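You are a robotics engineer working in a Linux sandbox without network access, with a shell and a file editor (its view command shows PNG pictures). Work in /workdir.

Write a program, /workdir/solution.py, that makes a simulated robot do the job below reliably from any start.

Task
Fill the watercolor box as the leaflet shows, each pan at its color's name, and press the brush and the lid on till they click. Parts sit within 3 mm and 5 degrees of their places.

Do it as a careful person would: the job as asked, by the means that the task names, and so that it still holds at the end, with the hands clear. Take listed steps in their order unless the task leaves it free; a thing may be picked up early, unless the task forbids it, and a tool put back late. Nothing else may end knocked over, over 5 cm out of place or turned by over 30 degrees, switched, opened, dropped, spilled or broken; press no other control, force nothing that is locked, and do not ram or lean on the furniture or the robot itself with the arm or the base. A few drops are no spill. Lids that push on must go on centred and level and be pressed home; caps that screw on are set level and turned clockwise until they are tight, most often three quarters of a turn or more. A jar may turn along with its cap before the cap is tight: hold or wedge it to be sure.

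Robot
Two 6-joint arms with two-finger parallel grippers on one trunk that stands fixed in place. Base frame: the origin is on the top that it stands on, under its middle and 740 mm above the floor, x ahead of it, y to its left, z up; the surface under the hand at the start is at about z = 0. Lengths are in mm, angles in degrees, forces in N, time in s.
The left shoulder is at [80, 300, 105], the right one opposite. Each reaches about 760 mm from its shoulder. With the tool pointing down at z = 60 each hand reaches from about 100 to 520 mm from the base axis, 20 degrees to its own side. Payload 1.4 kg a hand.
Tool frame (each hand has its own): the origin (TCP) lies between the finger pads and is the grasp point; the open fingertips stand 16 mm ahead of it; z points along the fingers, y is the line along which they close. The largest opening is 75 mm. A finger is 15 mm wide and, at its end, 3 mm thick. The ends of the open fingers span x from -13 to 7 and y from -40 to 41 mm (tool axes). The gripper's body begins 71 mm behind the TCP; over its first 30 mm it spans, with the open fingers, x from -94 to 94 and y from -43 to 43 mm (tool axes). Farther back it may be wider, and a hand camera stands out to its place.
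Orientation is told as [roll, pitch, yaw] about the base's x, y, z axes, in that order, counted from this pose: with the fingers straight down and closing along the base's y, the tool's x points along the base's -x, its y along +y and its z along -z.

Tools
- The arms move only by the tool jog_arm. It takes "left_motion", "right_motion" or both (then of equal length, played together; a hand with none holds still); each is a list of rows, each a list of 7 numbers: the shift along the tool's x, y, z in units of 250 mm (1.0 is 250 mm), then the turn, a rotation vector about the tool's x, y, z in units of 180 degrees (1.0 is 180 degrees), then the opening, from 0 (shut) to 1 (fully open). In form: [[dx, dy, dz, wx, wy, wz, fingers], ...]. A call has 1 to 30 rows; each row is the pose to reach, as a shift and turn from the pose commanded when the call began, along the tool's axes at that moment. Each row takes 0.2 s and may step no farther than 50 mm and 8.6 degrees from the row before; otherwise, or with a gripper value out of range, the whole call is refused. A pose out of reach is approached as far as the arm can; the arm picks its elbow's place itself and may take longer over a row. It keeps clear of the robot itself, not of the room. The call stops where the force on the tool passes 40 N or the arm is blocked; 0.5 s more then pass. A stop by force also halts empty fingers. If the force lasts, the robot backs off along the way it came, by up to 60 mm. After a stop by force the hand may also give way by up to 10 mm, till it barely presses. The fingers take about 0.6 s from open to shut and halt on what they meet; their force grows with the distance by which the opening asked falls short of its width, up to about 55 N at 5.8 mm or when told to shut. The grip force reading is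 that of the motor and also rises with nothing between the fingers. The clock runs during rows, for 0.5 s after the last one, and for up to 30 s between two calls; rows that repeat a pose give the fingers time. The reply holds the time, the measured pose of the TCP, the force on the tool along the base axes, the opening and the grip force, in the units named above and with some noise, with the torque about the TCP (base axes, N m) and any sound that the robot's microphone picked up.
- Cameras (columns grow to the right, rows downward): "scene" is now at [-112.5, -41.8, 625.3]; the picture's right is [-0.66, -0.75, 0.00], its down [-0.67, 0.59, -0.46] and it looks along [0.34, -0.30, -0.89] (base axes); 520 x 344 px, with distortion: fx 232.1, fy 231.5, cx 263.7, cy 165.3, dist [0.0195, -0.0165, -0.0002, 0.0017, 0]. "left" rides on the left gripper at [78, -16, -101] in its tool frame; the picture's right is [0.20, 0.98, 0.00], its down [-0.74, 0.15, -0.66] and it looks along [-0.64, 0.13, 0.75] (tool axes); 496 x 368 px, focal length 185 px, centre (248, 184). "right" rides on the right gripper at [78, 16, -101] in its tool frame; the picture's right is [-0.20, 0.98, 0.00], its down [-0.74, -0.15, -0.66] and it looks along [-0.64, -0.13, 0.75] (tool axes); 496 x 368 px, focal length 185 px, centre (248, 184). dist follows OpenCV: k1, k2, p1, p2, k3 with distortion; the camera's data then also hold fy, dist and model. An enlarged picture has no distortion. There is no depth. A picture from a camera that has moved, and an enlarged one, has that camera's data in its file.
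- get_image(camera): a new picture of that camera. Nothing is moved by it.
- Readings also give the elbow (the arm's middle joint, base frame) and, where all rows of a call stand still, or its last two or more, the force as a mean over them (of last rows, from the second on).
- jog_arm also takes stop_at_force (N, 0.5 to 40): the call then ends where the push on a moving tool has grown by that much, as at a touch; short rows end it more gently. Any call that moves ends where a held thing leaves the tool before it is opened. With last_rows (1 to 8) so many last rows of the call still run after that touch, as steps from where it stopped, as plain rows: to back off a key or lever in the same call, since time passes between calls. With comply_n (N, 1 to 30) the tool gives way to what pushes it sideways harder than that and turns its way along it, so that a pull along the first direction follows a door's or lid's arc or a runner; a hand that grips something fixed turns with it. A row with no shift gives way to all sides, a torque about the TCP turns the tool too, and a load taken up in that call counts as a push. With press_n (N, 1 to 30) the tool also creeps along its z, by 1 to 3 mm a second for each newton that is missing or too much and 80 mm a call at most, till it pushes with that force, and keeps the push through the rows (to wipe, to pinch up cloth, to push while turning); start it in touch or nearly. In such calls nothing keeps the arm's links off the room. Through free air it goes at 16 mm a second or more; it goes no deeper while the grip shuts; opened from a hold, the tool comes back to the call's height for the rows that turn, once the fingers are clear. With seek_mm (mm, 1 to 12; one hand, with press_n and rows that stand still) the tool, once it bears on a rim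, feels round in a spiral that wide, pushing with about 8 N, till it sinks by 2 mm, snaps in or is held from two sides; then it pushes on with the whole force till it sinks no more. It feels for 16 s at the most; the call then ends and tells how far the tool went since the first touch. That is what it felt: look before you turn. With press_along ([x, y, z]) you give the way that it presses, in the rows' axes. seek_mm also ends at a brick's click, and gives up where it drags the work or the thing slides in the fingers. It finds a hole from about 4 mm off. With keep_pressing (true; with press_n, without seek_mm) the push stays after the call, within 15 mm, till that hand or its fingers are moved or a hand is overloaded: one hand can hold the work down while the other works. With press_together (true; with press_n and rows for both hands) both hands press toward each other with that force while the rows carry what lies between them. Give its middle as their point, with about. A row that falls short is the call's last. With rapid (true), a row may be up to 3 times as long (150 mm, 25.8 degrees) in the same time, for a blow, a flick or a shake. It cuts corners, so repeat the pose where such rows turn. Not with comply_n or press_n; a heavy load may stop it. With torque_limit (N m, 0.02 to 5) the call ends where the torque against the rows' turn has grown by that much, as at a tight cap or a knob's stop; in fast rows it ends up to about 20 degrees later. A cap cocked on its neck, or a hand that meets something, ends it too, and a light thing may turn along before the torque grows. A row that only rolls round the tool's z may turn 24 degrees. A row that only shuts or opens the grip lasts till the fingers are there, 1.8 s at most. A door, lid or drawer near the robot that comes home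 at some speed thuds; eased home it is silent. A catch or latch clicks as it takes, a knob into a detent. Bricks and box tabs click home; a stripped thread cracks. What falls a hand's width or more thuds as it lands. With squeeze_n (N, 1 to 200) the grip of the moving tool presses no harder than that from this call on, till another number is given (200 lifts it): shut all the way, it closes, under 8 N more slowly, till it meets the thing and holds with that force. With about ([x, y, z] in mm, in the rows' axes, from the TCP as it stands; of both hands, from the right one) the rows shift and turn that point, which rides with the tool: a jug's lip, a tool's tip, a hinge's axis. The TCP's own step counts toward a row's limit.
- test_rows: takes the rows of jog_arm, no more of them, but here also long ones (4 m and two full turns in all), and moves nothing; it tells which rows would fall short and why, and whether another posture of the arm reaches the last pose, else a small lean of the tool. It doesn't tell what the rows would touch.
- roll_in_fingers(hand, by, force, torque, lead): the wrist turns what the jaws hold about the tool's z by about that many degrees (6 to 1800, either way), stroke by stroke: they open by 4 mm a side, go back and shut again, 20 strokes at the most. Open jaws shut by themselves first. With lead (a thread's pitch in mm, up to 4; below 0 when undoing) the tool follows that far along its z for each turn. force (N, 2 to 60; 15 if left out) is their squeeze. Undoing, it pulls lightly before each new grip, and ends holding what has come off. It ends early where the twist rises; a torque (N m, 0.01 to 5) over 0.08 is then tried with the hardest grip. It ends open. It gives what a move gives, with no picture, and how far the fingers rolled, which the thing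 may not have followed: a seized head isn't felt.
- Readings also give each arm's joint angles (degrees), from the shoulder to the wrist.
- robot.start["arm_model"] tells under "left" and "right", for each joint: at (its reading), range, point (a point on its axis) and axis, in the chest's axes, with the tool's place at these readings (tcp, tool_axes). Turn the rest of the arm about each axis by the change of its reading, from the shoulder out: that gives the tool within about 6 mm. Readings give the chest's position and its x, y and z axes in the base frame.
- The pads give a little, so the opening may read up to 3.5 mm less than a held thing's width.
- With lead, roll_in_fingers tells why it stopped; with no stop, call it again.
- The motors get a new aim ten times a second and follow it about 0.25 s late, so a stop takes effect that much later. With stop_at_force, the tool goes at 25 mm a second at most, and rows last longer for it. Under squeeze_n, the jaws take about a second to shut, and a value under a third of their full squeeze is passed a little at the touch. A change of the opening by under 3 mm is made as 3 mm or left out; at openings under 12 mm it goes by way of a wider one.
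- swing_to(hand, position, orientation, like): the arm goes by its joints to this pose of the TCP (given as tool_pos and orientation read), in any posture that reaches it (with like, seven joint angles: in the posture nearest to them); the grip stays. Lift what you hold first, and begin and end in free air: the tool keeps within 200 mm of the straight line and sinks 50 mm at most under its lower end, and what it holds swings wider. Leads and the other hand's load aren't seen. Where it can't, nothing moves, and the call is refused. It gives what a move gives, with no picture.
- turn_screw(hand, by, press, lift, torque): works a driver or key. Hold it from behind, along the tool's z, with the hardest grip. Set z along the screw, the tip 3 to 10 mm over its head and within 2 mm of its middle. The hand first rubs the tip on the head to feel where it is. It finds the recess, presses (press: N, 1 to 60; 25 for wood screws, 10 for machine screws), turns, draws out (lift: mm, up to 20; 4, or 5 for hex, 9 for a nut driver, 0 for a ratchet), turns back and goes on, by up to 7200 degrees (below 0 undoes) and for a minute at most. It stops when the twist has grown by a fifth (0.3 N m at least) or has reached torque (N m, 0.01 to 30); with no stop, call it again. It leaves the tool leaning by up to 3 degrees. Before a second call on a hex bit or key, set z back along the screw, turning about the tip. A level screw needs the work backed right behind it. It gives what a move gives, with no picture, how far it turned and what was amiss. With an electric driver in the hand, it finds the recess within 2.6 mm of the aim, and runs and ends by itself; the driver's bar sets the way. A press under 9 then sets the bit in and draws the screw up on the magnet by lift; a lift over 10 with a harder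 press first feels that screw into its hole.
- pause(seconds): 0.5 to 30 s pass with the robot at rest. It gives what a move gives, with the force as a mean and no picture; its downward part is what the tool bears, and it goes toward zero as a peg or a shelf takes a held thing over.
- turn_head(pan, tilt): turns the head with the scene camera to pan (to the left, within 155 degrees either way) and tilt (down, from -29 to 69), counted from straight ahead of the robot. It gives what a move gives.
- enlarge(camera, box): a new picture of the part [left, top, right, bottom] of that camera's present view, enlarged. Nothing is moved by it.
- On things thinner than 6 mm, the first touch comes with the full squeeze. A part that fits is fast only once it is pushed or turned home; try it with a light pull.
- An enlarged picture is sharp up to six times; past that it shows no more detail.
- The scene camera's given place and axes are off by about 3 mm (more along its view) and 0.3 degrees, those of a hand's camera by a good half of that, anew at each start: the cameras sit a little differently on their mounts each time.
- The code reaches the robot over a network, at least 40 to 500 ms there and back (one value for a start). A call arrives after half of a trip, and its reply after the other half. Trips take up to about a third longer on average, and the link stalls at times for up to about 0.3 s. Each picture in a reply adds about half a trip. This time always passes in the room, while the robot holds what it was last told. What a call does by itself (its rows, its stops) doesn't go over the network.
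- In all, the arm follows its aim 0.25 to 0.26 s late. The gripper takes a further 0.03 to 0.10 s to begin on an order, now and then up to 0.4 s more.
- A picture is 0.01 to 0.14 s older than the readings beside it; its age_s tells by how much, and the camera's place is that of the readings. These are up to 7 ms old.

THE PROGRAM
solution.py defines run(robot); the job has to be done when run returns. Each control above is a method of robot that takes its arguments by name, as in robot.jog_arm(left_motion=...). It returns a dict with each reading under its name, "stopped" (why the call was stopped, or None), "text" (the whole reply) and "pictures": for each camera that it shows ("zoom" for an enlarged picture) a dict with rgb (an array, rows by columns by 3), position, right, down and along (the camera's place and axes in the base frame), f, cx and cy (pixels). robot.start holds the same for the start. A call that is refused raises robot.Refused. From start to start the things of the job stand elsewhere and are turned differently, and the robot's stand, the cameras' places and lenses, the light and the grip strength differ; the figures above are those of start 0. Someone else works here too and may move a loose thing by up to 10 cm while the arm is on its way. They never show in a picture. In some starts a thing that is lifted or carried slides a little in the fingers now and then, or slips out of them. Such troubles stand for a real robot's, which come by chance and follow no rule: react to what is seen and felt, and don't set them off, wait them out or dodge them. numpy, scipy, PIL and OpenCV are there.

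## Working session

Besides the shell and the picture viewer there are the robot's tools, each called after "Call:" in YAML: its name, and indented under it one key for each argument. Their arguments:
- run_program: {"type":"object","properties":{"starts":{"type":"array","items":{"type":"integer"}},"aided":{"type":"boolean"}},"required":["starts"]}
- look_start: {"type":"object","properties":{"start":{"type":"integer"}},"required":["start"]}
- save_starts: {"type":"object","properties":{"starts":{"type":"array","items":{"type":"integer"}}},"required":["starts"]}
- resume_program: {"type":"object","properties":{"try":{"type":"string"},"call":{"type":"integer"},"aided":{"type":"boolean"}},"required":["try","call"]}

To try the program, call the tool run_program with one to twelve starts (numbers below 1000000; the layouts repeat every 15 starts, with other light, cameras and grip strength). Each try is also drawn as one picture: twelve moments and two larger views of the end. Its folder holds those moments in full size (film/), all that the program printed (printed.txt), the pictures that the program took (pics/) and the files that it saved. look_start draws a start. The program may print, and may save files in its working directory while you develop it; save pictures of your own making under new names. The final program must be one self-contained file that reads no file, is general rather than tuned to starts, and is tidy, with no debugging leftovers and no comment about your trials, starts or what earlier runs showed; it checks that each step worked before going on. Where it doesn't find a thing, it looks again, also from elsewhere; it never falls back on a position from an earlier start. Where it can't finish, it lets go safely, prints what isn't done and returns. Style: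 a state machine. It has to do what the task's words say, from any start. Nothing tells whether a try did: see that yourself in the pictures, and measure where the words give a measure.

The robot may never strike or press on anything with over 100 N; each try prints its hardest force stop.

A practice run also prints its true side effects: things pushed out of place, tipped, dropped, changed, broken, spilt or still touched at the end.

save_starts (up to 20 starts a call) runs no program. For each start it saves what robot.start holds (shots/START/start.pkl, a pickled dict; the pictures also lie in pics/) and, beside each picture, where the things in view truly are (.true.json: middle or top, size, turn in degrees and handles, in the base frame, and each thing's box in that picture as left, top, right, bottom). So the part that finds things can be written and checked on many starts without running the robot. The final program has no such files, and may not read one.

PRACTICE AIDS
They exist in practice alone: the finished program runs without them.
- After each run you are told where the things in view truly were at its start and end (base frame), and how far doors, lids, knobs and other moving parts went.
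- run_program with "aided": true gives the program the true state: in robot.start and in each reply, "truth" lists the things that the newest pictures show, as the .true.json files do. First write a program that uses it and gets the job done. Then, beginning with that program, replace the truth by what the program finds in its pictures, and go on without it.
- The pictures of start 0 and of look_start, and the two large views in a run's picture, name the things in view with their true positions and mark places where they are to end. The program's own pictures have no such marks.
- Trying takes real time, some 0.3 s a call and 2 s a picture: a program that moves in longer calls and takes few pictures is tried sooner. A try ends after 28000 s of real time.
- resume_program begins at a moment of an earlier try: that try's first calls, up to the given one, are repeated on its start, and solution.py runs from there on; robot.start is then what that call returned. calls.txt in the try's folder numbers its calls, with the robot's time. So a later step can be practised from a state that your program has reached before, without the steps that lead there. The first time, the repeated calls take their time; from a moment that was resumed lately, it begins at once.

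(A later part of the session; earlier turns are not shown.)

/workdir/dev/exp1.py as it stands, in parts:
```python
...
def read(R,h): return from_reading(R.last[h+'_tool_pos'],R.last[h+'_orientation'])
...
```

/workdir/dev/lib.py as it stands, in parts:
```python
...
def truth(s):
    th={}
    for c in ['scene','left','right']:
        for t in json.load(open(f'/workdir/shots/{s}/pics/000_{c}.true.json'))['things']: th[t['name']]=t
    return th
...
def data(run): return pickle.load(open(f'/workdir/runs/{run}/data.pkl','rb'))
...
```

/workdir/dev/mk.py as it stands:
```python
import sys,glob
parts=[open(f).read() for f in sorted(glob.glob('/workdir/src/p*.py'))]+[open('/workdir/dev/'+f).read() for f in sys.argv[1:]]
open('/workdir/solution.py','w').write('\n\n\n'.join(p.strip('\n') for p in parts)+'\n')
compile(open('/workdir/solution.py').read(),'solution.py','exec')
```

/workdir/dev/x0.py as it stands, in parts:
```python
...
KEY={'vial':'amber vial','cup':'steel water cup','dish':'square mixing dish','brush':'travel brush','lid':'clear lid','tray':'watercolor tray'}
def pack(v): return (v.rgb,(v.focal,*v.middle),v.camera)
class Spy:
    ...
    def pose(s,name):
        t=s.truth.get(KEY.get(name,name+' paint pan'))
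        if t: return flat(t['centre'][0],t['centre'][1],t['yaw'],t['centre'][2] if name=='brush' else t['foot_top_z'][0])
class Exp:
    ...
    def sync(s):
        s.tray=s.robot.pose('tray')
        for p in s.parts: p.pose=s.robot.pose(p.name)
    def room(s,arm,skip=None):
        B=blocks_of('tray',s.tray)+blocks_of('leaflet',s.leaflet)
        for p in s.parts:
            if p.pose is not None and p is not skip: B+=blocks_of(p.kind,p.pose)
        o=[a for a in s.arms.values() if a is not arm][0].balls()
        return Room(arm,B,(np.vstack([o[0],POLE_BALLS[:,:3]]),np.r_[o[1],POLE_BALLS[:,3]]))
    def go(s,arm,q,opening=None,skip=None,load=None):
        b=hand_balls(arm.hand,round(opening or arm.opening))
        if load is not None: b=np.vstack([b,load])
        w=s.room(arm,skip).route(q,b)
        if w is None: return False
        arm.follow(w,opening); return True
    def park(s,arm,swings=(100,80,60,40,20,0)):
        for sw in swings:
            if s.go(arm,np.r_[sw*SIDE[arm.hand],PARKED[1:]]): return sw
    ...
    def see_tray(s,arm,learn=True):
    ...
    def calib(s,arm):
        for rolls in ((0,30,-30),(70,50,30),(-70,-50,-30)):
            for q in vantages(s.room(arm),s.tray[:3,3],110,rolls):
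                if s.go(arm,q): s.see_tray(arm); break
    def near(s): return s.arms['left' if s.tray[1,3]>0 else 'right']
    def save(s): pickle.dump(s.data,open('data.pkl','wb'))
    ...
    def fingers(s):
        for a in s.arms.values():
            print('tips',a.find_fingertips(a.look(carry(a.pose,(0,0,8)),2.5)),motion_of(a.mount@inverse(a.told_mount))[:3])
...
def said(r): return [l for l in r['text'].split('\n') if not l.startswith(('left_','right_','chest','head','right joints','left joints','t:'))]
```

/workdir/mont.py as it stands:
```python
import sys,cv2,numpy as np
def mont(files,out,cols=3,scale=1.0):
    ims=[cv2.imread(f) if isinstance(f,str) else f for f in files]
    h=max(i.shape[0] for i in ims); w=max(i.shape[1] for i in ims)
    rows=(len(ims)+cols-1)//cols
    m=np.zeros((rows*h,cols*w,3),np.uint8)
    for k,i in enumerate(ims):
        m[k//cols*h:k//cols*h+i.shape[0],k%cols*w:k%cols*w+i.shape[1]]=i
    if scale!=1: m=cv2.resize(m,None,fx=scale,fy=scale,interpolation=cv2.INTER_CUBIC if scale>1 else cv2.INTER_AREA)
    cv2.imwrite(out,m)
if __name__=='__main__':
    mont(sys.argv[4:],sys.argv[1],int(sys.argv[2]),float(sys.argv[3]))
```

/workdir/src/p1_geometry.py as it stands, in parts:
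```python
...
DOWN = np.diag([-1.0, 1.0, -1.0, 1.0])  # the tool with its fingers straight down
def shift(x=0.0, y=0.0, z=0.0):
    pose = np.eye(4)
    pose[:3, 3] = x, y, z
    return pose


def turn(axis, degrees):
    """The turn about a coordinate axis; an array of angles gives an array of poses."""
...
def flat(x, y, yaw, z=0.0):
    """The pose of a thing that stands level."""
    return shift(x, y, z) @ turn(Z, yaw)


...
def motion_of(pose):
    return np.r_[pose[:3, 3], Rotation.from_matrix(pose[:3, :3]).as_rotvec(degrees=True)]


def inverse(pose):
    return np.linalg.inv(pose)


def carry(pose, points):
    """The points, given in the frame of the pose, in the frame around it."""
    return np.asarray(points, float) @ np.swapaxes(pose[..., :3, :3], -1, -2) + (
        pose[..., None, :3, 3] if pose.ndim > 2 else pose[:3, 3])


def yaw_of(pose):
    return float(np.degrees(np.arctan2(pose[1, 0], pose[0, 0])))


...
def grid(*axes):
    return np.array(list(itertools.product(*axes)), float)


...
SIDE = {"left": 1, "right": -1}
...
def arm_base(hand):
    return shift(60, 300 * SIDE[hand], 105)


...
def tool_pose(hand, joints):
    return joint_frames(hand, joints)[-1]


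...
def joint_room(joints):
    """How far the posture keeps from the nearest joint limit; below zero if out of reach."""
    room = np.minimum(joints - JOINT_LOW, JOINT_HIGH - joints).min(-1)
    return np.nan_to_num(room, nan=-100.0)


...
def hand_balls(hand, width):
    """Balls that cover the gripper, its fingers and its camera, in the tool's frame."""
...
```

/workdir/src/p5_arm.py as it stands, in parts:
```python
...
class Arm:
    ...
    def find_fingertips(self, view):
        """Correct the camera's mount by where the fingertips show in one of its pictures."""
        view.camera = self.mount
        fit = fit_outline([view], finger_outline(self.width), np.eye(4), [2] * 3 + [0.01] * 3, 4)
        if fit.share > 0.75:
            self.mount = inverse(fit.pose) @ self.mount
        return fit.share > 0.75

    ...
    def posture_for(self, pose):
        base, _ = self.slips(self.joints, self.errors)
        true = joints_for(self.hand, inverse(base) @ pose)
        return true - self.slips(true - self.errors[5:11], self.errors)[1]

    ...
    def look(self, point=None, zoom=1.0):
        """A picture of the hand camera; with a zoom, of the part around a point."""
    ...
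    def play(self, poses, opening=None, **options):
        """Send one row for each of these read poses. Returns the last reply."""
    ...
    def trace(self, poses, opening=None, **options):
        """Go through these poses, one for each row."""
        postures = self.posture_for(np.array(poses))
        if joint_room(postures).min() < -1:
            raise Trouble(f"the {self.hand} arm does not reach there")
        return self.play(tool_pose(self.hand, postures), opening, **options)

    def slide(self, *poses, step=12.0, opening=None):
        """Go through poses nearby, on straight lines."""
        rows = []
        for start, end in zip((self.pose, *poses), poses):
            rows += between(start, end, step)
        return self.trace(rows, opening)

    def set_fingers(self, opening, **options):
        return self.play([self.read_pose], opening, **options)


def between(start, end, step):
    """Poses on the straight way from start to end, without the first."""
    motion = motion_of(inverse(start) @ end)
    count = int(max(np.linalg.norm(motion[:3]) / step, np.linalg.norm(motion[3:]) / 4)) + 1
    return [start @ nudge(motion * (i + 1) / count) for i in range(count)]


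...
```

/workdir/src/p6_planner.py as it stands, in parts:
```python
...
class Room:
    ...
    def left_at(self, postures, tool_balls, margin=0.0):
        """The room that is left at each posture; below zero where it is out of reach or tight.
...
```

View /workdir/pics/m.png

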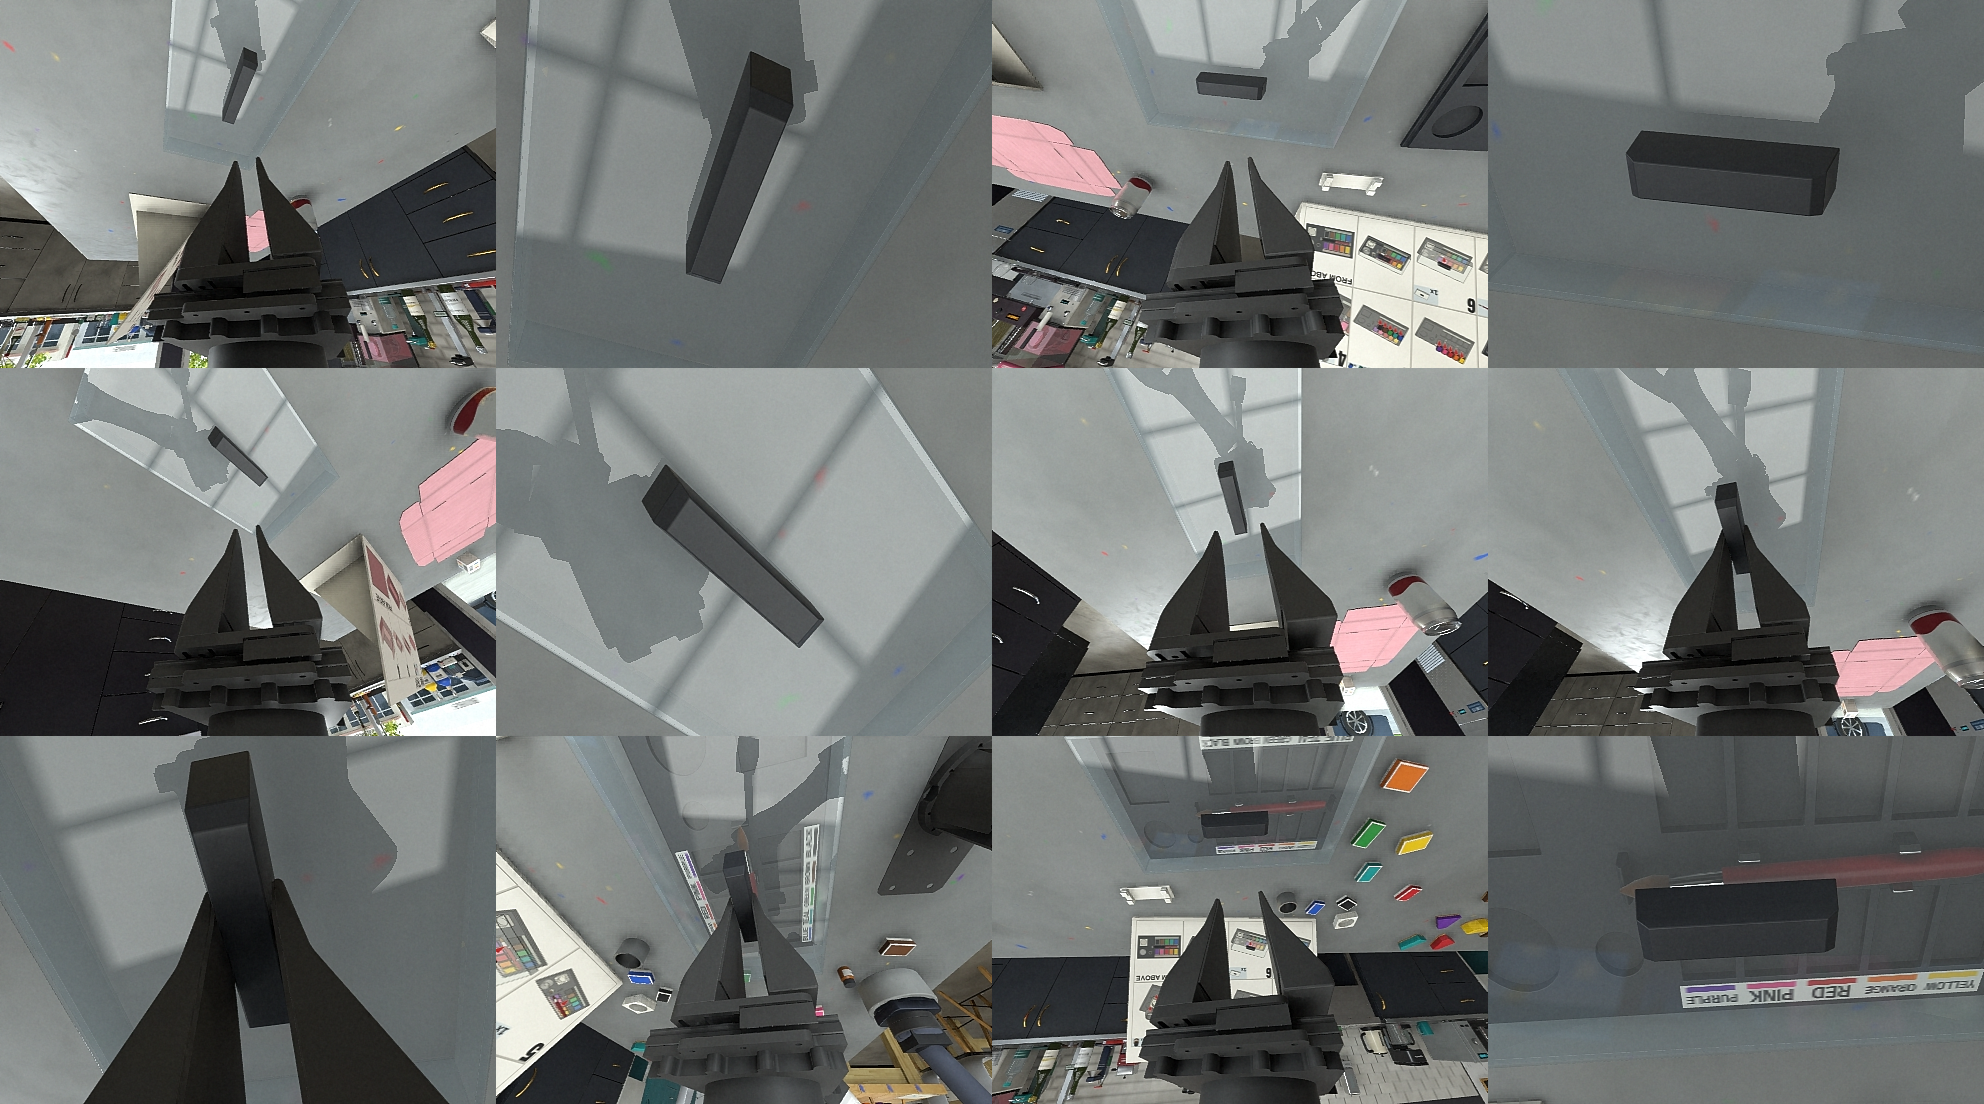

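View /workdir/pics/s10.png

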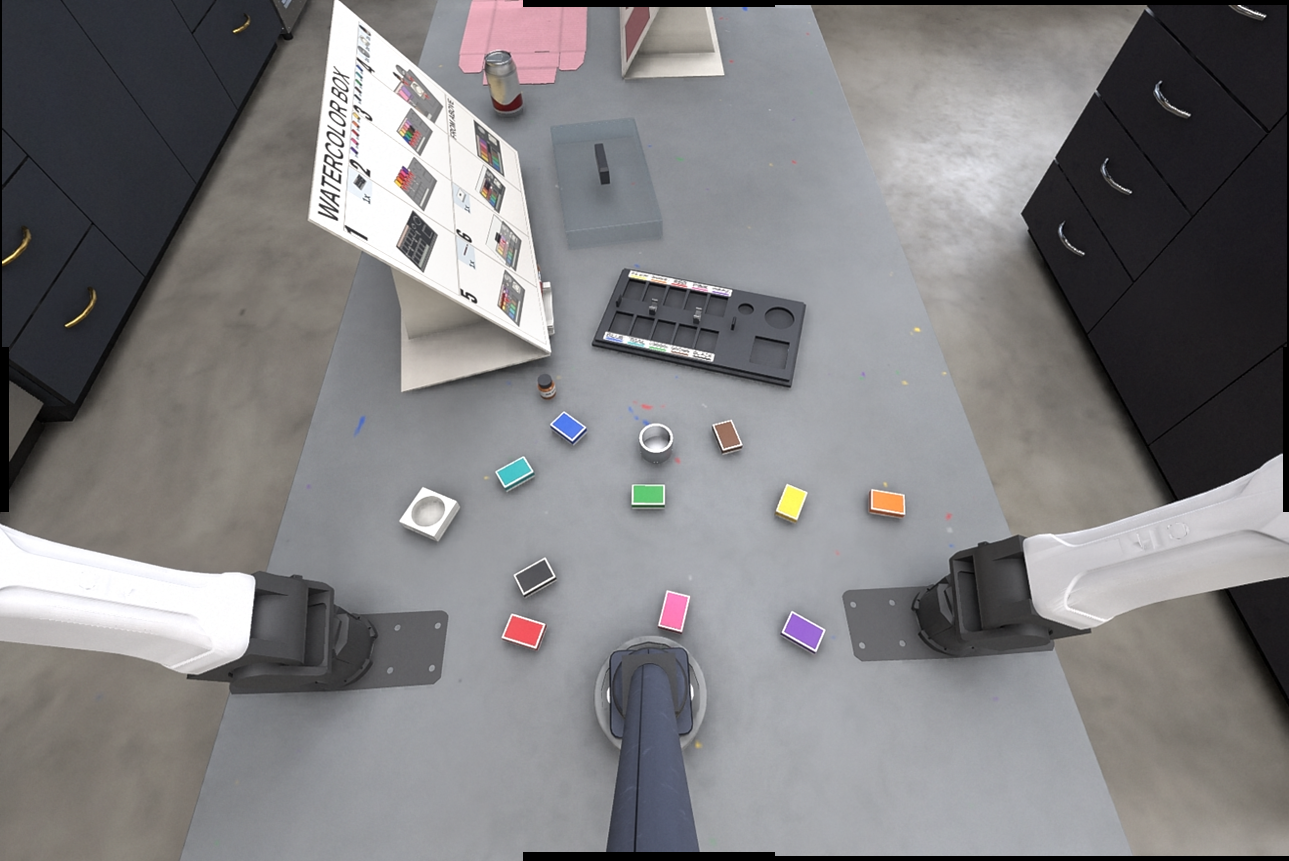

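```bash
cd /workdir/dev; cat > x3.py <<'EOF'
def tz(E,p): return E.robot.truth[KEY.get(p.name,p.name+' paint pan')]
def snap(E,arm,tag,point=None,zoom=1):
    v=arm.look(point,zoom); E.data.append(('snap',pack(v),tag,arm.pose,arm.width,{n:E.robot.pose(n) for n in ('lid','brush','tray')},getattr(arm,'held',None))); return v
def down(arm): return (arm.read_pose[:3,:3].T@(0,0,-1)).tolist()
def stroke(E,arm,c,lean,roll,opening,press,d,length):
    p=E.by['lid']; b=arm_base(arm.hand)[:3,3]; out=np.degrees(np.arctan2(*(c-b)[1::-1]))
    tool=flat(c[0],c[1],out,c[2])@turn(Y,-lean)@turn(Z,roll)@DOWN@shift(z=-16)
    q=arm.posture_for(shift(z=20)@tool)
    if not joint_room(q)>0: print('no reach',lean,roll); return
    if not E.go(arm,q,opening,skip=p): print('no way',lean,roll); return
    arm.slide(shift(z=5)@tool); F0=arm.force; z0=arm.pose[2,3]
    r=arm.play([arm.read_pose]*5,press_n=press,press_along=down(arm)); F1=arm.force; p0=arm.pose; P=arm.read_pose
    r2=arm.play([shift(*d*s)@P for s in np.arange(3,length+1,3)],press_n=press,press_along=down(arm)); F2=arm.force; mv=(arm.pose-p0)[:3,3]
    snap(E,arm,'dragged'); arm.play(between(arm.read_pose,shift(*(b-c)*(1,1,0)/70)@shift(z=35)@arm.read_pose,10)); E.robot.get_image(camera='scene')
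    n=E.robot.pose('lid'); print('STROKE lean',lean,'roll',roll,'open',opening,'press',press,'dz %.1f'%(p0[2,3]-tool[2,3]),F1-F0,F2-F0,'tool',mv.round(0),'lid',(n-p.pose)[:3,3],round(yaw_of(n)-yaw_of(p.pose)),r['stopped'],r2['stopped']); p.pose=n
    return r,r2
def near_tests(E,arm,V):
    p=E.by['lid']; sg=1
    for k,(lean,roll,opening,press) in enumerate(V):
        p.pose=E.robot.pose('lid'); b=arm_base(arm.hand)[:3,3]
        c=min(carry(p.pose,[(95,0,40),(-95,0,40)]),key=lambda c:np.linalg.norm(c-b)); d=(c-p.pose[:3,3])*(1,1,0); d/=np.linalg.norm(d)
        r=stroke(E,arm,c,lean,roll,opening,press,d*sg,24); sg=-sg
        if k==0 and r: print(said(r[0]),said(r[1]))
def far_tests(E,arm,V):
    p=E.by['lid']
    for k,(roll,opening,press) in enumerate(V):
        p.pose=E.robot.pose('lid'); b=arm_base(arm.hand)[:3,3]
        c=min(carry(p.pose,grid(np.linspace(-112,112,11),np.linspace(-52,52,5),(40,))),key=lambda c:np.linalg.norm(c-b)); d=(b-c)*(1,1,0); d/=np.linalg.norm(d)
        out=np.degrees(np.arctan2(*(c-b)[1::-1])); print('dist',np.hypot(*(c-b)[:2]))
        for lean in (20,30,40,50,60):
            tool=flat(c[0],c[1],out,c[2])@turn(Y,-lean)@turn(Z,roll)@DOWN@shift(z=-16)
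            if joint_room(arm.posture_for(shift(z=20)@tool))>5: break
        stroke(E,arm,c,lean,roll,opening,press,d,24)
def tray_move(E,arm):
    E.sync(); best=None
    for tw in (0,180):
        for lean in (0,15,-15):
            tool=E.tray@shift(42.5,0,17)@turn(Z,tw)@turn(Y,-lean)@DOWN@shift(z=-16); q=arm.posture_for(shift(z=35)@tool)
            if joint_room(q)>5 and best is None: best=tool,q
    assert E.go(arm,best[1],35); E.see_tray(arm); arm.slide(best[0]); arm.set_fingers(0,squeeze_n=40); print('w',arm.width)
    arm.slide(shift(30,-95*SIDE[arm.hand])@shift(z=0.5)@arm.pose,step=6); print(arm.force); arm.set_fingers(35); arm.slide(shift(z=50)@arm.pose); arm.look(); print('tray moved',(E.robot.pose('tray')-E.tray)[:3,3])
def rows_test(E,arm):
    p=E.by['vial']
    for yaw in (0,60,-60):
      for lean in (0,-20):
        b=arm_base(arm.hand)[:3,3]; c=p.pose[:3,3]; out=np.degrees(np.arctan2(*(c-b)[1::-1]))
        tool=flat(c[0],c[1],out,10)@turn(Y,-lean)@turn(Z,yaw)@DOWN@shift(z=-16); q=arm.posture_for(np.array([shift(z=60)@tool,tool]))
        if joint_room(q).min()>0:
            rows=[[*(motion_of(inverse(arm.read_pose)@x)/((250,)*3+(180,)*3)).tolist(),0.5] for x in tool_pose(arm.hand,q)]
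            r=E.robot.test_rows(**{arm.hand+'_motion':rows}); print(yaw,lean,q[1].round(0),{k:v for k,v in r.items() if k not in('truth',)})
        else: print(yaw,lean,'no ik',q[1])
def run(robot):
    E=Exp(robot); t0=time.time(); x=round(E.tray[0,3]); print(x)
    try:
        E.fingers(); arm=E.near(); other=[a for a in E.arms.values() if a is not arm][0]; E.park(other,(0,)); E.calib(arm); E.sync()
        if x==293: rows_test(E,arm); near_tests(E,arm,[(0,0,0,4),(0,0,0,4),(0,0,0,12),(0,0,0,12),(0,0,0,25),(0,0,0,25)])
        elif x in(239,211,210):
            if E.tray[1,3]>0: tray_move(E,arm)
            else: near_tests(E,arm,[(30,0,0,8),(30,0,0,8),(30,0,40,8),(30,0,40,8),(30,80,0,8),(30,80,0,8)])
        else: far_tests(E,arm,[(0,0,6),(0,0,15),(80,0,6),(80,0,15),(0,40,10),(80,0,28)])
    finally:
        E.save(); print('real',round(time.time()-t0)); print(' '*1500)
EOF
python3 mk.py x0.py x3.py; python3 -c "
from lib import *
print([(s,truth(s)['watercolor tray']['centre'][:2]) for s in range(15)])"
```

```text
[(0, [293.0, -309.0]), (1, [533.0, 147.0]), (2, [485.0, -132.0]), (3, [239.0, -251.0]), (4, [503.0, -43.0]), (5, [211.0, 64.0]), (6, [508.0, -145.0]), (7, [523.0, -121.0]), (8, [284.0, -302.0]), (9, [210.0, -241.0]), (10, [457.0, -87.0]), (11, [256.0, -292.0]), (12, [274.0, -252.0]), (13, [223.0, -343.0]), (14, [276.0, -325.0])]
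```

Call:
run_program:
  starts: [0,3,5,6,7]
  aided: true

```text
start 0: the program ran to its end; ended at 86 s after 57 calls; force stops 0; side effects: none; picture: runs/012_start0/film.png
truly, at the start (base frame, mm): watercolor tray middle [293.0, -309.0, 14.0], turned -90.0 degrees; yellow paint pan middle [185.0, 10.0, 7.0], turned -116.0 degrees; orange paint pan middle [109.0, -27.0, 7.0], turned -58.0 degrees; red paint pan middle [260.0, -6.0, 7.0], turned 47.0 degrees; pink paint pan middle [267.0, 71.0, 7.0], turned 133.0 degrees; purple paint pan middle [109.0, 43.0, 7.0], turned 160.0 degrees; blue paint pan middle [439.0, -116.0, 7.0], turned -81.0 degrees; teal paint pan middle [318.0, -84.0, 7.0], turned -160.0 degrees; green paint pan middle [189.0, -204.0, 7.0], turned 171.0 degrees; brown paint pan middle [224.0, -95.0, 7.0], turned 74.0 degrees; black paint pan middle [372.0, -134.0, 7.0], turned -128.0 degrees; amber vial middle [147.0, -271.0, 15.0], turned 74.0 degrees; steel water cup middle [432.0, -270.0, 14.0], turned -76.0 degrees; square mixing dish middle [419.0, 50.0, 9.0], turned -57.0 degrees; travel brush middle [430.0, -419.0, 17.0], turned -75.0 degrees; clear lid middle [208.0, -689.0, 30.0], turned 37.0 degrees
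truly, at the end (base frame, mm): watercolor tray middle [293.0, -309.0, 14.0], turned -90.0 degrees; yellow paint pan middle [185.0, 10.0, 7.0], turned -116.0 degrees; orange paint pan middle [109.0, -27.0, 7.0], turned -58.0 degrees; red paint pan middle [260.0, -6.0, 7.0], turned 47.0 degrees; pink paint pan middle [267.0, 71.0, 7.0], turned 133.0 degrees; purple paint pan middle [109.0, 43.0, 7.0], turned 160.0 degrees; blue paint pan middle [439.0, -116.0, 7.0], turned -81.0 degrees; teal paint pan middle [318.0, -84.0, 7.0], turned -160.0 degrees; green paint pan middle [189.0, -204.0, 7.0], turned 171.0 degrees; brown paint pan middle [224.0, -95.0, 7.0], turned 74.0 degrees; black paint pan middle [372.0, -134.0, 7.0], turned -128.0 degrees; amber vial middle [147.0, -271.0, 15.0], turned 74.0 degrees; steel water cup middle [432.0, -270.0, 14.0], turned -76.0 degrees; square mixing dish middle [419.0, 50.0, 9.0], turned -57.0 degrees; travel brush middle [430.0, -419.0, 17.0], turned -75.0 degrees; clear lid middle [207.0, -688.0, 30.0], turned 37.0 degrees
 of the arm reaches the last pose)", 'right hand would fall short': "row 1, 2 (row 1: the arm would meet the robot's body; short by 8.0 mm and 2.0 degrees; another posture of the arm reaches the last pose)", 'pictures': {}}
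STROKE lean 0 roll 0 open 0 press 4 dz -1.7 [-0.4 -0.9  5. ] [-4.7 -0.4  4.2] tool [ 9.  7. -0.] lid [2. 2. 0.] 0 None None
[] []
STROKE lean 0 roll 0 open 0 press 4 dz -1.4 [ 4.  -5.2  6.6] [ 5.9 -0.6  6.6] tool [-10.  -7.  -0.] lid [-2. -1.  0.] 0 None None
STROKE lean 0 roll 0 open 0 press 12 dz -2.8 [-1.4  3.   8.8] [-7.2 -2.4 11. ] tool [ 4.  3. -0.] lid [1. 0. 0.] 0 None None
STROKE lean 0 roll 0 open 0 press 12 dz -2.7 [ 2.3 -5.  12.7] [ 6.8  3.3 11.7] tool [-5. -4. -0.] lid [-1.  0.  0.] 0 None None
STROKE lean 0 roll 0 open 0 press 25 dz -4.8 [ 0.  -0.5 21. ] [-3.9 -4.9 24.2] tool [ 3.  4. -2.] lid [0. 1. 0.] 0 None None
STROKE lean 0 roll 0 open 0 press 25 dz -4.3 [ 0.1  0.7 21.8] [ 2.5  2.2 24.4] tool [-4. -2. -2.] lid [-1. -1.  0.] 0 None None
real 114

start 3: the program ran to its end; ended at 61 s after 51 calls; force stops 0; side effects: none; picture: runs/012_start3/film.png
truly, at the start (base frame, mm): watercolor tray middle [239.0, -251.0, 14.0], turned -84.0 degrees; yellow paint pan middle [277.0, 25.0, 7.0], turned -158.0 degrees; orange paint pan middle [199.0, -62.0, 7.0], turned 176.0 degrees; red paint pan middle [385.0, 115.0, 7.0], turned 82.0 degrees; pink paint pan middle [109.0, 100.0, 7.0], turned -164.0 degrees; purple paint pan middle [171.0, 134.0, 7.0], turned -14.0 degrees; blue paint pan middle [435.0, -63.0, 7.0], turned -100.0 degrees; teal paint pan middle [336.0, -9.0, 7.0], turned -88.0 degrees; green paint pan middle [267.0, -58.0, 7.0], turned -100.0 degrees; brown paint pan middle [38.0, -114.0, 7.0], turned 83.0 degrees; black paint pan middle [420.0, 2.0, 7.0], turned 151.0 degrees; amber vial middle [92.0, -52.0, 15.0], turned -75.0 degrees; steel water cup middle [414.0, -133.0, 14.0], turned 164.0 degrees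; square mixing dish middle [483.0, 35.0, 9.0], turned 108.0 degrees; travel brush middle [404.0, -401.0, 17.0], turned -84.0 degrees; clear lid middle [253.0, -592.0, 30.0], turned 90.0 degrees
truly, at the end (base frame, mm): watercolor tray middle [239.0, -251.0, 14.0], turned -84.0 degrees; yellow paint pan middle [277.0, 25.0, 7.0], turned -158.0 degrees; orange paint pan middle [199.0, -62.0, 7.0], turned 176.0 degrees; red paint pan middle [385.0, 115.0, 7.0], turned 82.0 degrees; pink paint pan middle [109.0, 100.0, 7.0], turned -164.0 degrees; purple paint pan middle [171.0, 134.0, 7.0], turned -14.0 degrees; blue paint pan middle [435.0, -63.0, 7.0], turned -100.0 degrees; teal paint pan middle [336.0, -9.0, 7.0], turned -88.0 degrees; green paint pan middle [267.0, -58.0, 7.0], turned -100.0 degrees; brown paint pan middle [38.0, -114.0, 7.0], turned 83.0 degrees; black paint pan middle [420.0, 2.0, 7.0], turned 151.0 degrees; amber vial middle [92.0, -52.0, 15.0], turned -75.0 degrees; steel water cup middle [414.0, -133.0, 14.0], turned 164.0 degrees; square mixing dish middle [483.0, 35.0, 9.0], turned 108.0 degrees; travel brush middle [404.0, -401.0, 17.0], turned -84.0 degrees; clear lid middle [265.0, -633.0, 30.0], turned 90.0 degrees
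239
tips True [ 0.39 -1.67  0.54]
tips True [ 2.25  0.64 -0.68]
STROKE lean 30 roll 0 open 0 press 8 dz -2.3 [-2.9  2.5 12.5] [-1.4 -4.7  4.6] tool [3. 6. 0.] lid [0. 1. 0.] 0 None None
[] []
STROKE lean 30 roll 0 open 0 press 8 dz -2.3 [-2.4  4.6 11.2] [-0.1  4.9  3.2] tool [  1. -14.   1.] lid [ 1. -5.  0.] 0 None None
STROKE lean 30 roll 0 open 40 press 8 dz -2.3 [-4.1  4.3  9.8] [-0.6 -3.   3.7] tool [3. 8. 1.] lid [0. 1. 0.] 0 None None
STROKE lean 30 roll 0 open 40 press 8 dz -2.0 [-3.   3.7  9.2] [-1.3  5.7  8.8] tool [  1. -17.   1.] lid [  3. -10.   0.] 0 None None
STROKE lean 30 roll 80 open 0 press 8 dz -4.1 [-1.6  4.6  6.5] [-1.7 -3.6  2.6] tool [ 2. 10. -1.] lid [1. 0. 0.] 1 None None
STROKE lean 30 roll 80 open 0 press 8 dz -4.0 [-3.6  4.8  9.1] [-2.5  8.9  9.4] tool [  5. -26.  -0.] lid [  7. -28.   0.] -1 None None
real 88

start 5: the program ran to its end; ended at 31 s after 18 calls; force stops 0; side effects: none; picture: runs/012_start5/film.png
truly, at the start (base frame, mm): watercolor tray middle [211.0, 64.0, 14.0], turned -158.0 degrees; yellow paint pan middle [339.0, 223.0, 7.0], turned -7.0 degrees; orange paint pan middle [218.0, 371.0, 7.0], turned 156.0 degrees; red paint pan middle [308.0, 387.0, 7.0], turned 105.0 degrees; pink paint pan middle [261.0, 457.0, 7.0], turned 29.0 degrees; blue paint pan middle [316.0, 323.0, 7.0], turned -86.0 degrees; teal paint pan middle [423.0, 301.0, 7.0], turned 67.0 degrees; green paint pan middle [270.0, 261.0, 7.0], turned -51.0 degrees; brown paint pan middle [127.0, 225.0, 7.0], turned -71.0 degrees; black paint pan middle [413.0, 368.0, 7.0], turned -86.0 degrees; amber vial middle [468.0, 375.0, 15.0], turned 102.0 degrees; steel water cup middle [377.0, 487.0, 14.0], turned 119.0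 degrees; square mixing dish middle [437.0, 168.0, 9.0], turned -157.0 degrees; travel brush middle [449.0, 35.0, 17.0], turned -92.0 degrees; clear lid middle [255.0, -251.0, 30.0], turned 86.0 degrees; wine can middle [510.0, -475.0, 48.0], turned 90.0 degrees
truly, at the end (base frame, mm): watercolor tray middle [226.0, 2.0, 14.0], turned -137.0 degrees; yellow paint pan middle [339.0, 223.0, 7.0], turned -7.0 degrees; pink paint pan middle [261.0, 457.0, 7.0], turned 29.0 degrees; purple paint pan middle [109.0, 385.0, 7.0], turned -170.0 degrees; green paint pan middle [270.0, 261.0, 7.0], turned -51.0 degrees; brown paint pan middle [127.0, 225.0, 7.0], turned -71.0 degrees; steel water cup middle [377.0, 487.0, 14.0], turned 119.0 degrees; travel brush middle [449.0, 35.0, 17.0], turned -92.0 degrees; clear lid middle [259.0, -256.0, 30.0], turned 85.0 degrees; brush rest middle [449.0, 35.0, 8.0], turned -92.0 degrees; leaflet middle [582.0, 102.0, 133.0], turned -90.0 degrees; wine can middle [510.0, -475.0, 48.0], turned 90.0 degrees
211
tips True [-1.86  0.82  1.13]
tips True [-0.51 -0.52  0.01]
w 13.7
[-3.3  7.1  0. ]
tray moved [ 15. -62.   0.]
real 43

start 6: the program ran to its end; ended at 72 s after 50 calls; force stops 0; side effects: wc lid is still touched; picture: runs/012_start6/film.png
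truly, at the start (base frame, mm): watercolor tray middle [508.0, -145.0, 14.0], turned 74.0 degrees; yellow paint pan middle [254.0, 7.0, 7.0], turned -137.0 degrees; orange paint pan middle [243.0, -83.0, 7.0], turned -20.0 degrees; red paint pan middle [167.0, 90.0, 7.0], turned 95.0 degrees; pink paint pan middle [92.0, 24.0, 7.0], turned 81.0 degrees; purple paint pan middle [242.0, -137.0, 7.0], turned 76.0 degrees; blue paint pan middle [343.0, 133.0, 7.0], turned -59.0 degrees; teal paint pan middle [340.0, 66.0, 7.0], turned -6.0 degrees; green paint pan middle [346.0, -34.0, 7.0], turned -20.0 degrees; brown paint pan middle [317.0, -138.0, 7.0], turned -63.0 degrees; black paint pan middle [193.0, 17.0, 7.0], turned 10.0 degrees; amber vial middle [182.0, -144.0, 15.0], turned -66.0 degrees; steel water cup middle [409.0, 110.0, 14.0], turned -33.0 degrees; square mixing dish middle [239.0, 149.0, 9.0], turned 10.0 degrees; travel brush middle [534.0, 63.0, 17.0], turned 1.0 degrees; clear lid middle [785.0, -134.0, 30.0], turned -142.0 degrees
truly, at the end (base frame, mm): watercolor tray middle [508.0, -145.0, 14.0], turned 74.0 degrees; yellow paint pan middle [254.0, 7.0, 7.0], turned -137.0 degrees; orange paint pan middle [243.0, -83.0, 7.0], turned -20.0 degrees; red paint pan middle [167.0, 90.0, 7.0], turned 95.0 degrees; pink paint pan middle [92.0, 24.0, 7.0], turned 81.0 degrees; purple paint pan middle [242.0, -137.0, 7.0], turned 76.0 degrees; blue paint pan middle [343.0, 133.0, 7.0], turned -59.0 degrees; teal paint pan middle [340.0, 66.0, 7.0], turned -6.0 degrees; green paint pan middle [346.0, -34.0, 7.0], turned -20.0 degrees; brown paint pan middle [317.0, -138.0, 7.0], turned -63.0 degrees; black paint pan middle [193.0, 17.0, 7.0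], turned 10.0 degrees; amber vial middle [182.0, -144.0, 15.0], turned -66.0 degrees; steel water cup middle [409.0, 110.0, 14.0], turned -33.0 degrees; square mixing dish middle [239.0, 149.0, 9.0], turned 10.0 degrees; travel brush middle [534.0, 63.0, 17.0], turned 1.0 degrees; clear lid middle [762.0, -142.0, 30.0], turned -142.0 degrees
508
tips True [-0.43 -0.5   1.44]
tips True [ 0.8   2.18 -1.07]
dist 620.279485172991
STROKE lean 40 roll 0 open 0 press 6 dz -2.7 [-2.4 -0.8  5.7] [6.7 1.9 8.4] tool [-6. -2. -1.] lid [-5. -2.  0.] -1 None None
dist 614.9710615750957
STROKE lean 40 roll 0 open 0 press 15 dz -4.3 [-7.2 -1.1  8.7] [-2.2 -0.4  9. ] tool [-2.  0. -2.] lid [6. 2. 0.] 1 None None
dist 621.2544539270757
STROKE lean 30 roll 80 open 0 press 6 dz -5.0 [-1.5  0.7  5.3] [-0.4 -0.7  4.7] tool [-5.  1. -1.] lid [-4. -1.  0.] 0 None None
dist 617.1322584222073
STROKE lean 30 roll 80 open 0 press 15 dz -7.4 [ 0.7  2.9 11.7] [ 8.6  3.6 12.4] tool [-3. -0. -2.] lid [-14.  -5.   0.] 0 None None
dist 602.3741399472326
STROKE lean 40 roll 0 open 40 press 10 dz -2.9 [-1.8 -0.8  8.8] [-0.5  0.5  7.5] tool [-6. -2. -1.] lid [1. 1. 0.] -1 None None
dist 603.5784673714479
STROKE lean 30 roll 80 open 0 press 28 dz -8.4 [-12.2  -2.   11.3] [-18.   -1.7  20.4] tool [-4. -1. -6.] lid [-7. -3.  0.] 1 None None
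real 101

start 7: the program ran to its end; ended at 86 s after 50 calls; force stops 0; side effects: wc lid is still touched; picture: runs/012_start7/film.png
truly, at the start (base frame, mm): watercolor tray middle [523.0, -121.0, 14.0], turned 143.0 degrees; yellow paint pan middle [376.0, 64.0, 7.0], turned 63.0 degrees; orange paint pan middle [234.0, -151.0, 7.0], turned -157.0 degrees; red paint pan middle [167.0, 48.0, 7.0], turned -19.0 degrees; pink paint pan middle [103.0, -20.0, 7.0], turned -11.0 degrees; purple paint pan middle [179.0, -262.0, 7.0], turned -75.0 degrees; blue paint pan middle [347.0, 121.0, 7.0], turned 167.0 degrees; teal paint pan middle [219.0, 57.0, 7.0], turned -28.0 degrees; green paint pan middle [313.0, 46.0, 7.0], turned -6.0 degrees; brown paint pan middle [341.0, -29.0, 7.0], turned 95.0 degrees; black paint pan middle [208.0, -20.0, 7.0], turned -34.0 degrees; amber vial middle [273.0, -14.0, 15.0], turned -178.0 degrees; steel water cup middle [464.0, 87.0, 14.0], turned 91.0 degrees; square mixing dish middle [267.0, 239.0, 9.0], turned -10.0 degrees; travel brush middle [576.0, 102.0, 17.0], turned -30.0 degrees; clear lid middle [776.0, 21.0, 30.0], turned 86.0 degrees
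truly, at the end (base frame, mm): watercolor tray middle [521.0, -121.0, 14.0], turned 143.0 degrees; yellow paint pan middle [376.0, 64.0, 7.0], turned 63.0 degrees; orange paint pan middle [234.0, -151.0, 7.0], turned -157.0 degrees; red paint pan middle [167.0, 48.0, 7.0], turned -19.0 degrees; pink paint pan middle [103.0, -20.0, 7.0], turned -11.0 degrees; purple paint pan middle [179.0, -262.0, 7.0], turned -75.0 degrees; blue paint pan middle [347.0, 121.0, 7.0], turned 167.0 degrees; teal paint pan middle [219.0, 57.0, 7.0], turned -28.0 degrees; green paint pan middle [313.0, 46.0, 7.0], turned -6.0 degrees; brown paint pan middle [341.0, -29.0, 7.0], turned 95.0 degrees; black paint pan middle [208.0, -20.0, 7.0], turned -34.0 degrees; amber vial middle [273.0, -14.0, 15.0], turned -178.0 degrees; steel water cup middle [464.0, 87.0, 14.0], turned 91.0 degrees; square mixing dish middle [267.0, 239.0, 9.0], turned -10.0 degrees; travel brush middle [576.0, 102.0, 17.0], turned -30.0 degrees; clear lid middle [773.0, 17.0, 30.0], turned 85.0 degrees
523
tips True [ 2.33 -0.27 -1.62]
tips True [ 0.66 -0.21  1.86]
dist 689.9815018723807
STROKE lean 60 roll 0 open 0 press 6 dz -2.4 [1.7 0.1 7.3] [10.1  4.2  4.8] tool [-7. -3. 16.] lid [0. 0. 0.] 0 None None
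dist 689.9815018723807
STROKE lean 60 roll 0 open 0 press 15 dz -0.6 [-16.3  -6.2  11.6] [-1.3 -3.3 13.6] tool [-6. -3. 16.] lid [0. 0. 0.] 0 None None
dist 689.9815018723807
STROKE lean 50 roll 80 open 0 press 6 dz -5.1 [-5.2 -3.1  0.3] [-0.6 -0.1  2.7] tool [-9. -3. -3.] lid [-2. -2.  0.] -1 None None
dist 686.0026357099238
STROKE lean 50 roll 80 open 0 press 15 dz -6.9 [-4.2 -1.8  3.4] [-0.2 -1.7  6.9] tool [-6. -1. -6.] lid [ 0. -1.  0.] 0 None None
dist 685.6943193698554
STROKE lean 60 roll 0 open 40 press 10 dz -3.4 [ 1.6  1.  12.4] [7.5 2.6 7.8] tool [-5. -2. 17.] lid [-1.  0.  0.] 0 None None
dist 684.7428909824959
STROKE lean 50 roll 80 open 0 press 28 dz -7.6 [-1.   0.4  5.5] [5.8 3.4 8.8] tool [-3. -0. -7.] lid [ 0. -1.  0.] 0 None None
real 119
```

```bash
cd /workdir/dev; head -c 1800 ../runs/012_start0/printed.txt; echo; python3 - <<'EOF'
s=open('x3.py').read()
s=s[:s.index('def stroke')]+'''
def attempt(E,arm,kind,D,way,length):
    p=E.by['lid']; E.robot.get_image(camera='scene'); p.pose=E.robot.pose('lid'); b=arm_base(arm.hand)[:3,3]
    near=lambda pts:min(carry(p.pose,pts),key=lambda c:np.linalg.norm(c-b))
    opening={'tip':0,'tip0':0,'pad':34,'wedge':40,'corner':50}[kind]
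    ins={'tip':15,'tip0':15,'pad':8,'wedge':10,'corner':9}[kind]
    c=near(grid((ins-130.5,130.5-ins),(ins-70.5,70.5-ins),(40,))); out=np.degrees(np.arctan2(*(c-b)[1::-1]))
    best=None
    for lean in ((40,45,50,55,60,65) if kind in('pad','wedge') else (20,25,30,35,40,45,50,55,60,65)):
        for sg in (1,-1):
            if kind=='corner':
                k=carry(inverse(p.pose),c); o=yaw_of(p.pose)+np.degrees(np.arctan2(-np.sign(k[1]),-np.sign(k[0])))
                tool=flat(c[0],c[1],o,18)@turn(Y,-lean)@DOWN@shift(z=-14)
            else: tool=flat(c[0],c[1],out,c[2])@turn(Y,-lean)@turn(Z,0 if kind=='tip0' else 90*sg)@DOWN@shift(z=-16)
            if kind in('pad','wedge'):
                up=np.sign(tool[2,1]); tool=tool@shift(y=-up*(opening/2 if kind=='pad' else 13))
            q=arm.posture_for(np.array([shift(z=30)@tool,tool,shift(z=-D)@tool]))
            if best is None and joint_room(q).min()>8 and E.room(arm,p).left_at(q,hand_balls(arm.hand,opening)).min()>0: best=lean,tool,q
    if best is None: print(kind,'no pose',np.hypot(*(c-b)[:2])); return
    lean,tool,q=best
    if not E.go(arm,q[0],opening,skip=p): print('no way'); return
    arm.slide(shift(z=4)@tool); F0=arm.force; snap(E,arm,'drag '+kind)
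    d=(b-c)*(1,1,0); d/=np.linalg.norm(d); d=turn(Z,way)[:3,:3]@d
    if kind in('wedge','corner'):
        arm.slide(tool); arm.set_fingers(0,squeeze_n=10); print(' w',arm.width)
    if D>=0:
        arm.slide(shift(z=-D)@tool,step=5); F1=arm.force; p0=arm.pose
        r=arm.trace([shift(*d*s)@shift(z=-D)@tool for s in np.arange(6,length+1,6)])
    F2=arm.force; mv=(arm.pose-p0)[:3,3]; snap(E,arm,'dragged'); w=arm.width; E.robot.get_image(camera='scene'); m=E.robot.pose('lid')
    if kind in('wedge','corner'): arm.set_fingers(opening+10)
    arm.play(between(arm.read_pose,shift(*(b-c)*(1,1,0)/70)@shift(z=45)@arm.read_pose,10)); E.robot.get_image(camera='scene')
    n=E.robot.pose('lid'); print(kind,'dist %d'%np.hypot(*(c-b)[:2]),'lean',lean,'D',D,'way',way,'dz %.1f'%(p0[2,3]-tool[2,3]),F1-F0,F2-F0,'tool',mv.round(0),'lid',(m-p.pose)[:2,3],(n-p.pose)[:2,3],round(yaw_of(n)-yaw_of(p.pose)),r['stopped'],w)
def run(robot):
    E=Exp(robot); t0=time.time(); x=round(E.tray[0,3]); print(x)
    try:
        arm=E.arms['right']; arm.find_fingertips(arm.look(carry(arm.pose,(0,0,8)),2.5)); E.park(E.arms['left'],(0,)); E.calib(arm); E.sync()
        V={503:[('tip',12,60,60),('tip',25,60,60),('pad',12,30,60),('tip',25,0,60)],
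           523:[('pad',12,70,60),('pad',25,70,60),('wedge',0,40,42),('tip',35,0,60)],
           485:[('corner',0,70,42),('tip0',15,70,60),('tip',15,70,60),('pad',8,0,48)],
           508:[('wedge',0,70,42),('tip',8,70,60),('tip',20,70,60),('corner',0,0,42),('pad',15,0,48)]}[x]
        for v in V:
            try: attempt(E,arm,*v)
            except Trouble as e: print(v,e)
    finally:
        E.save(); print('real',round(time.time()-t0)); print(' '*1500)
'''
open('x4.py','w').write(s)
EOF
python3 mk.py x0.py x4.py
```

```text
293
tips True [-1.16 -0.74  0.4 ]
tips True [-0.22 -0.03 -2.49]
0 0 [ 20. -30. 149.  60.   2.   4.] {'stopped': None, 'text': "right hand would fall short: row 1, 2 (row 1: the arm would meet the robot's body; short by 11.0 mm and 6.0 degrees; no clear posture reaches the last pose from here; it does with the tool turned by [-29.0, -8.0, -1.0] degrees about the base axes)", 'right hand would fall short': "row 1, 2 (row 1: the arm would meet the robot's body; short by 11.0 mm and 6.0 degrees; no clear posture reaches the last pose from here; it does with the tool turned by [-29.0, -8.0, -1.0] degrees about the base axes)", 'pictures': {}}
0 -20 [ 20.  -4. 139.  64.   2.   4.] {'stopped': None, 'text': "right hand would fall short: row 2 (row 2: the arm would meet the robot's body; short by 35.0 mm and 0.0 degrees; no clear posture reaches the last pose from here; it does with the tool turned by [-14.0, -4.0, 5.0] degrees about the base axes)", 'right hand would fall short': "row 2 (row 2: the arm would meet the robot's body; short by 35.0 mm and 0.0 degrees; no clear posture reaches the last pose from here; it does with the tool turned by [-14.0, -4.0, 5.0] degrees about the base axes)", 'pictures': {}}
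60 0 [ 40. -35. 150.  63.   2. -36.] {'stopped': None, 'text': "right hand would fall short: row 1, 2 (row 1: the arm would meet the robot's body; short by 15.0 mm and 13.0 degrees; no clear posture reaches the last pose from here; it does with the tool turned by [-15.0, 26.0, -1.0] degrees about the base axes)", 'right hand would fall short': "row 1, 2 (row 1: the arm would meet the robot's body; short by 15.0 mm and 13.0 degrees; no clear posture reaches the last pose from here; it does with the tool turned by [-15.0, 26.0, -1.0] degrees about the base axes)", 'pictures
```

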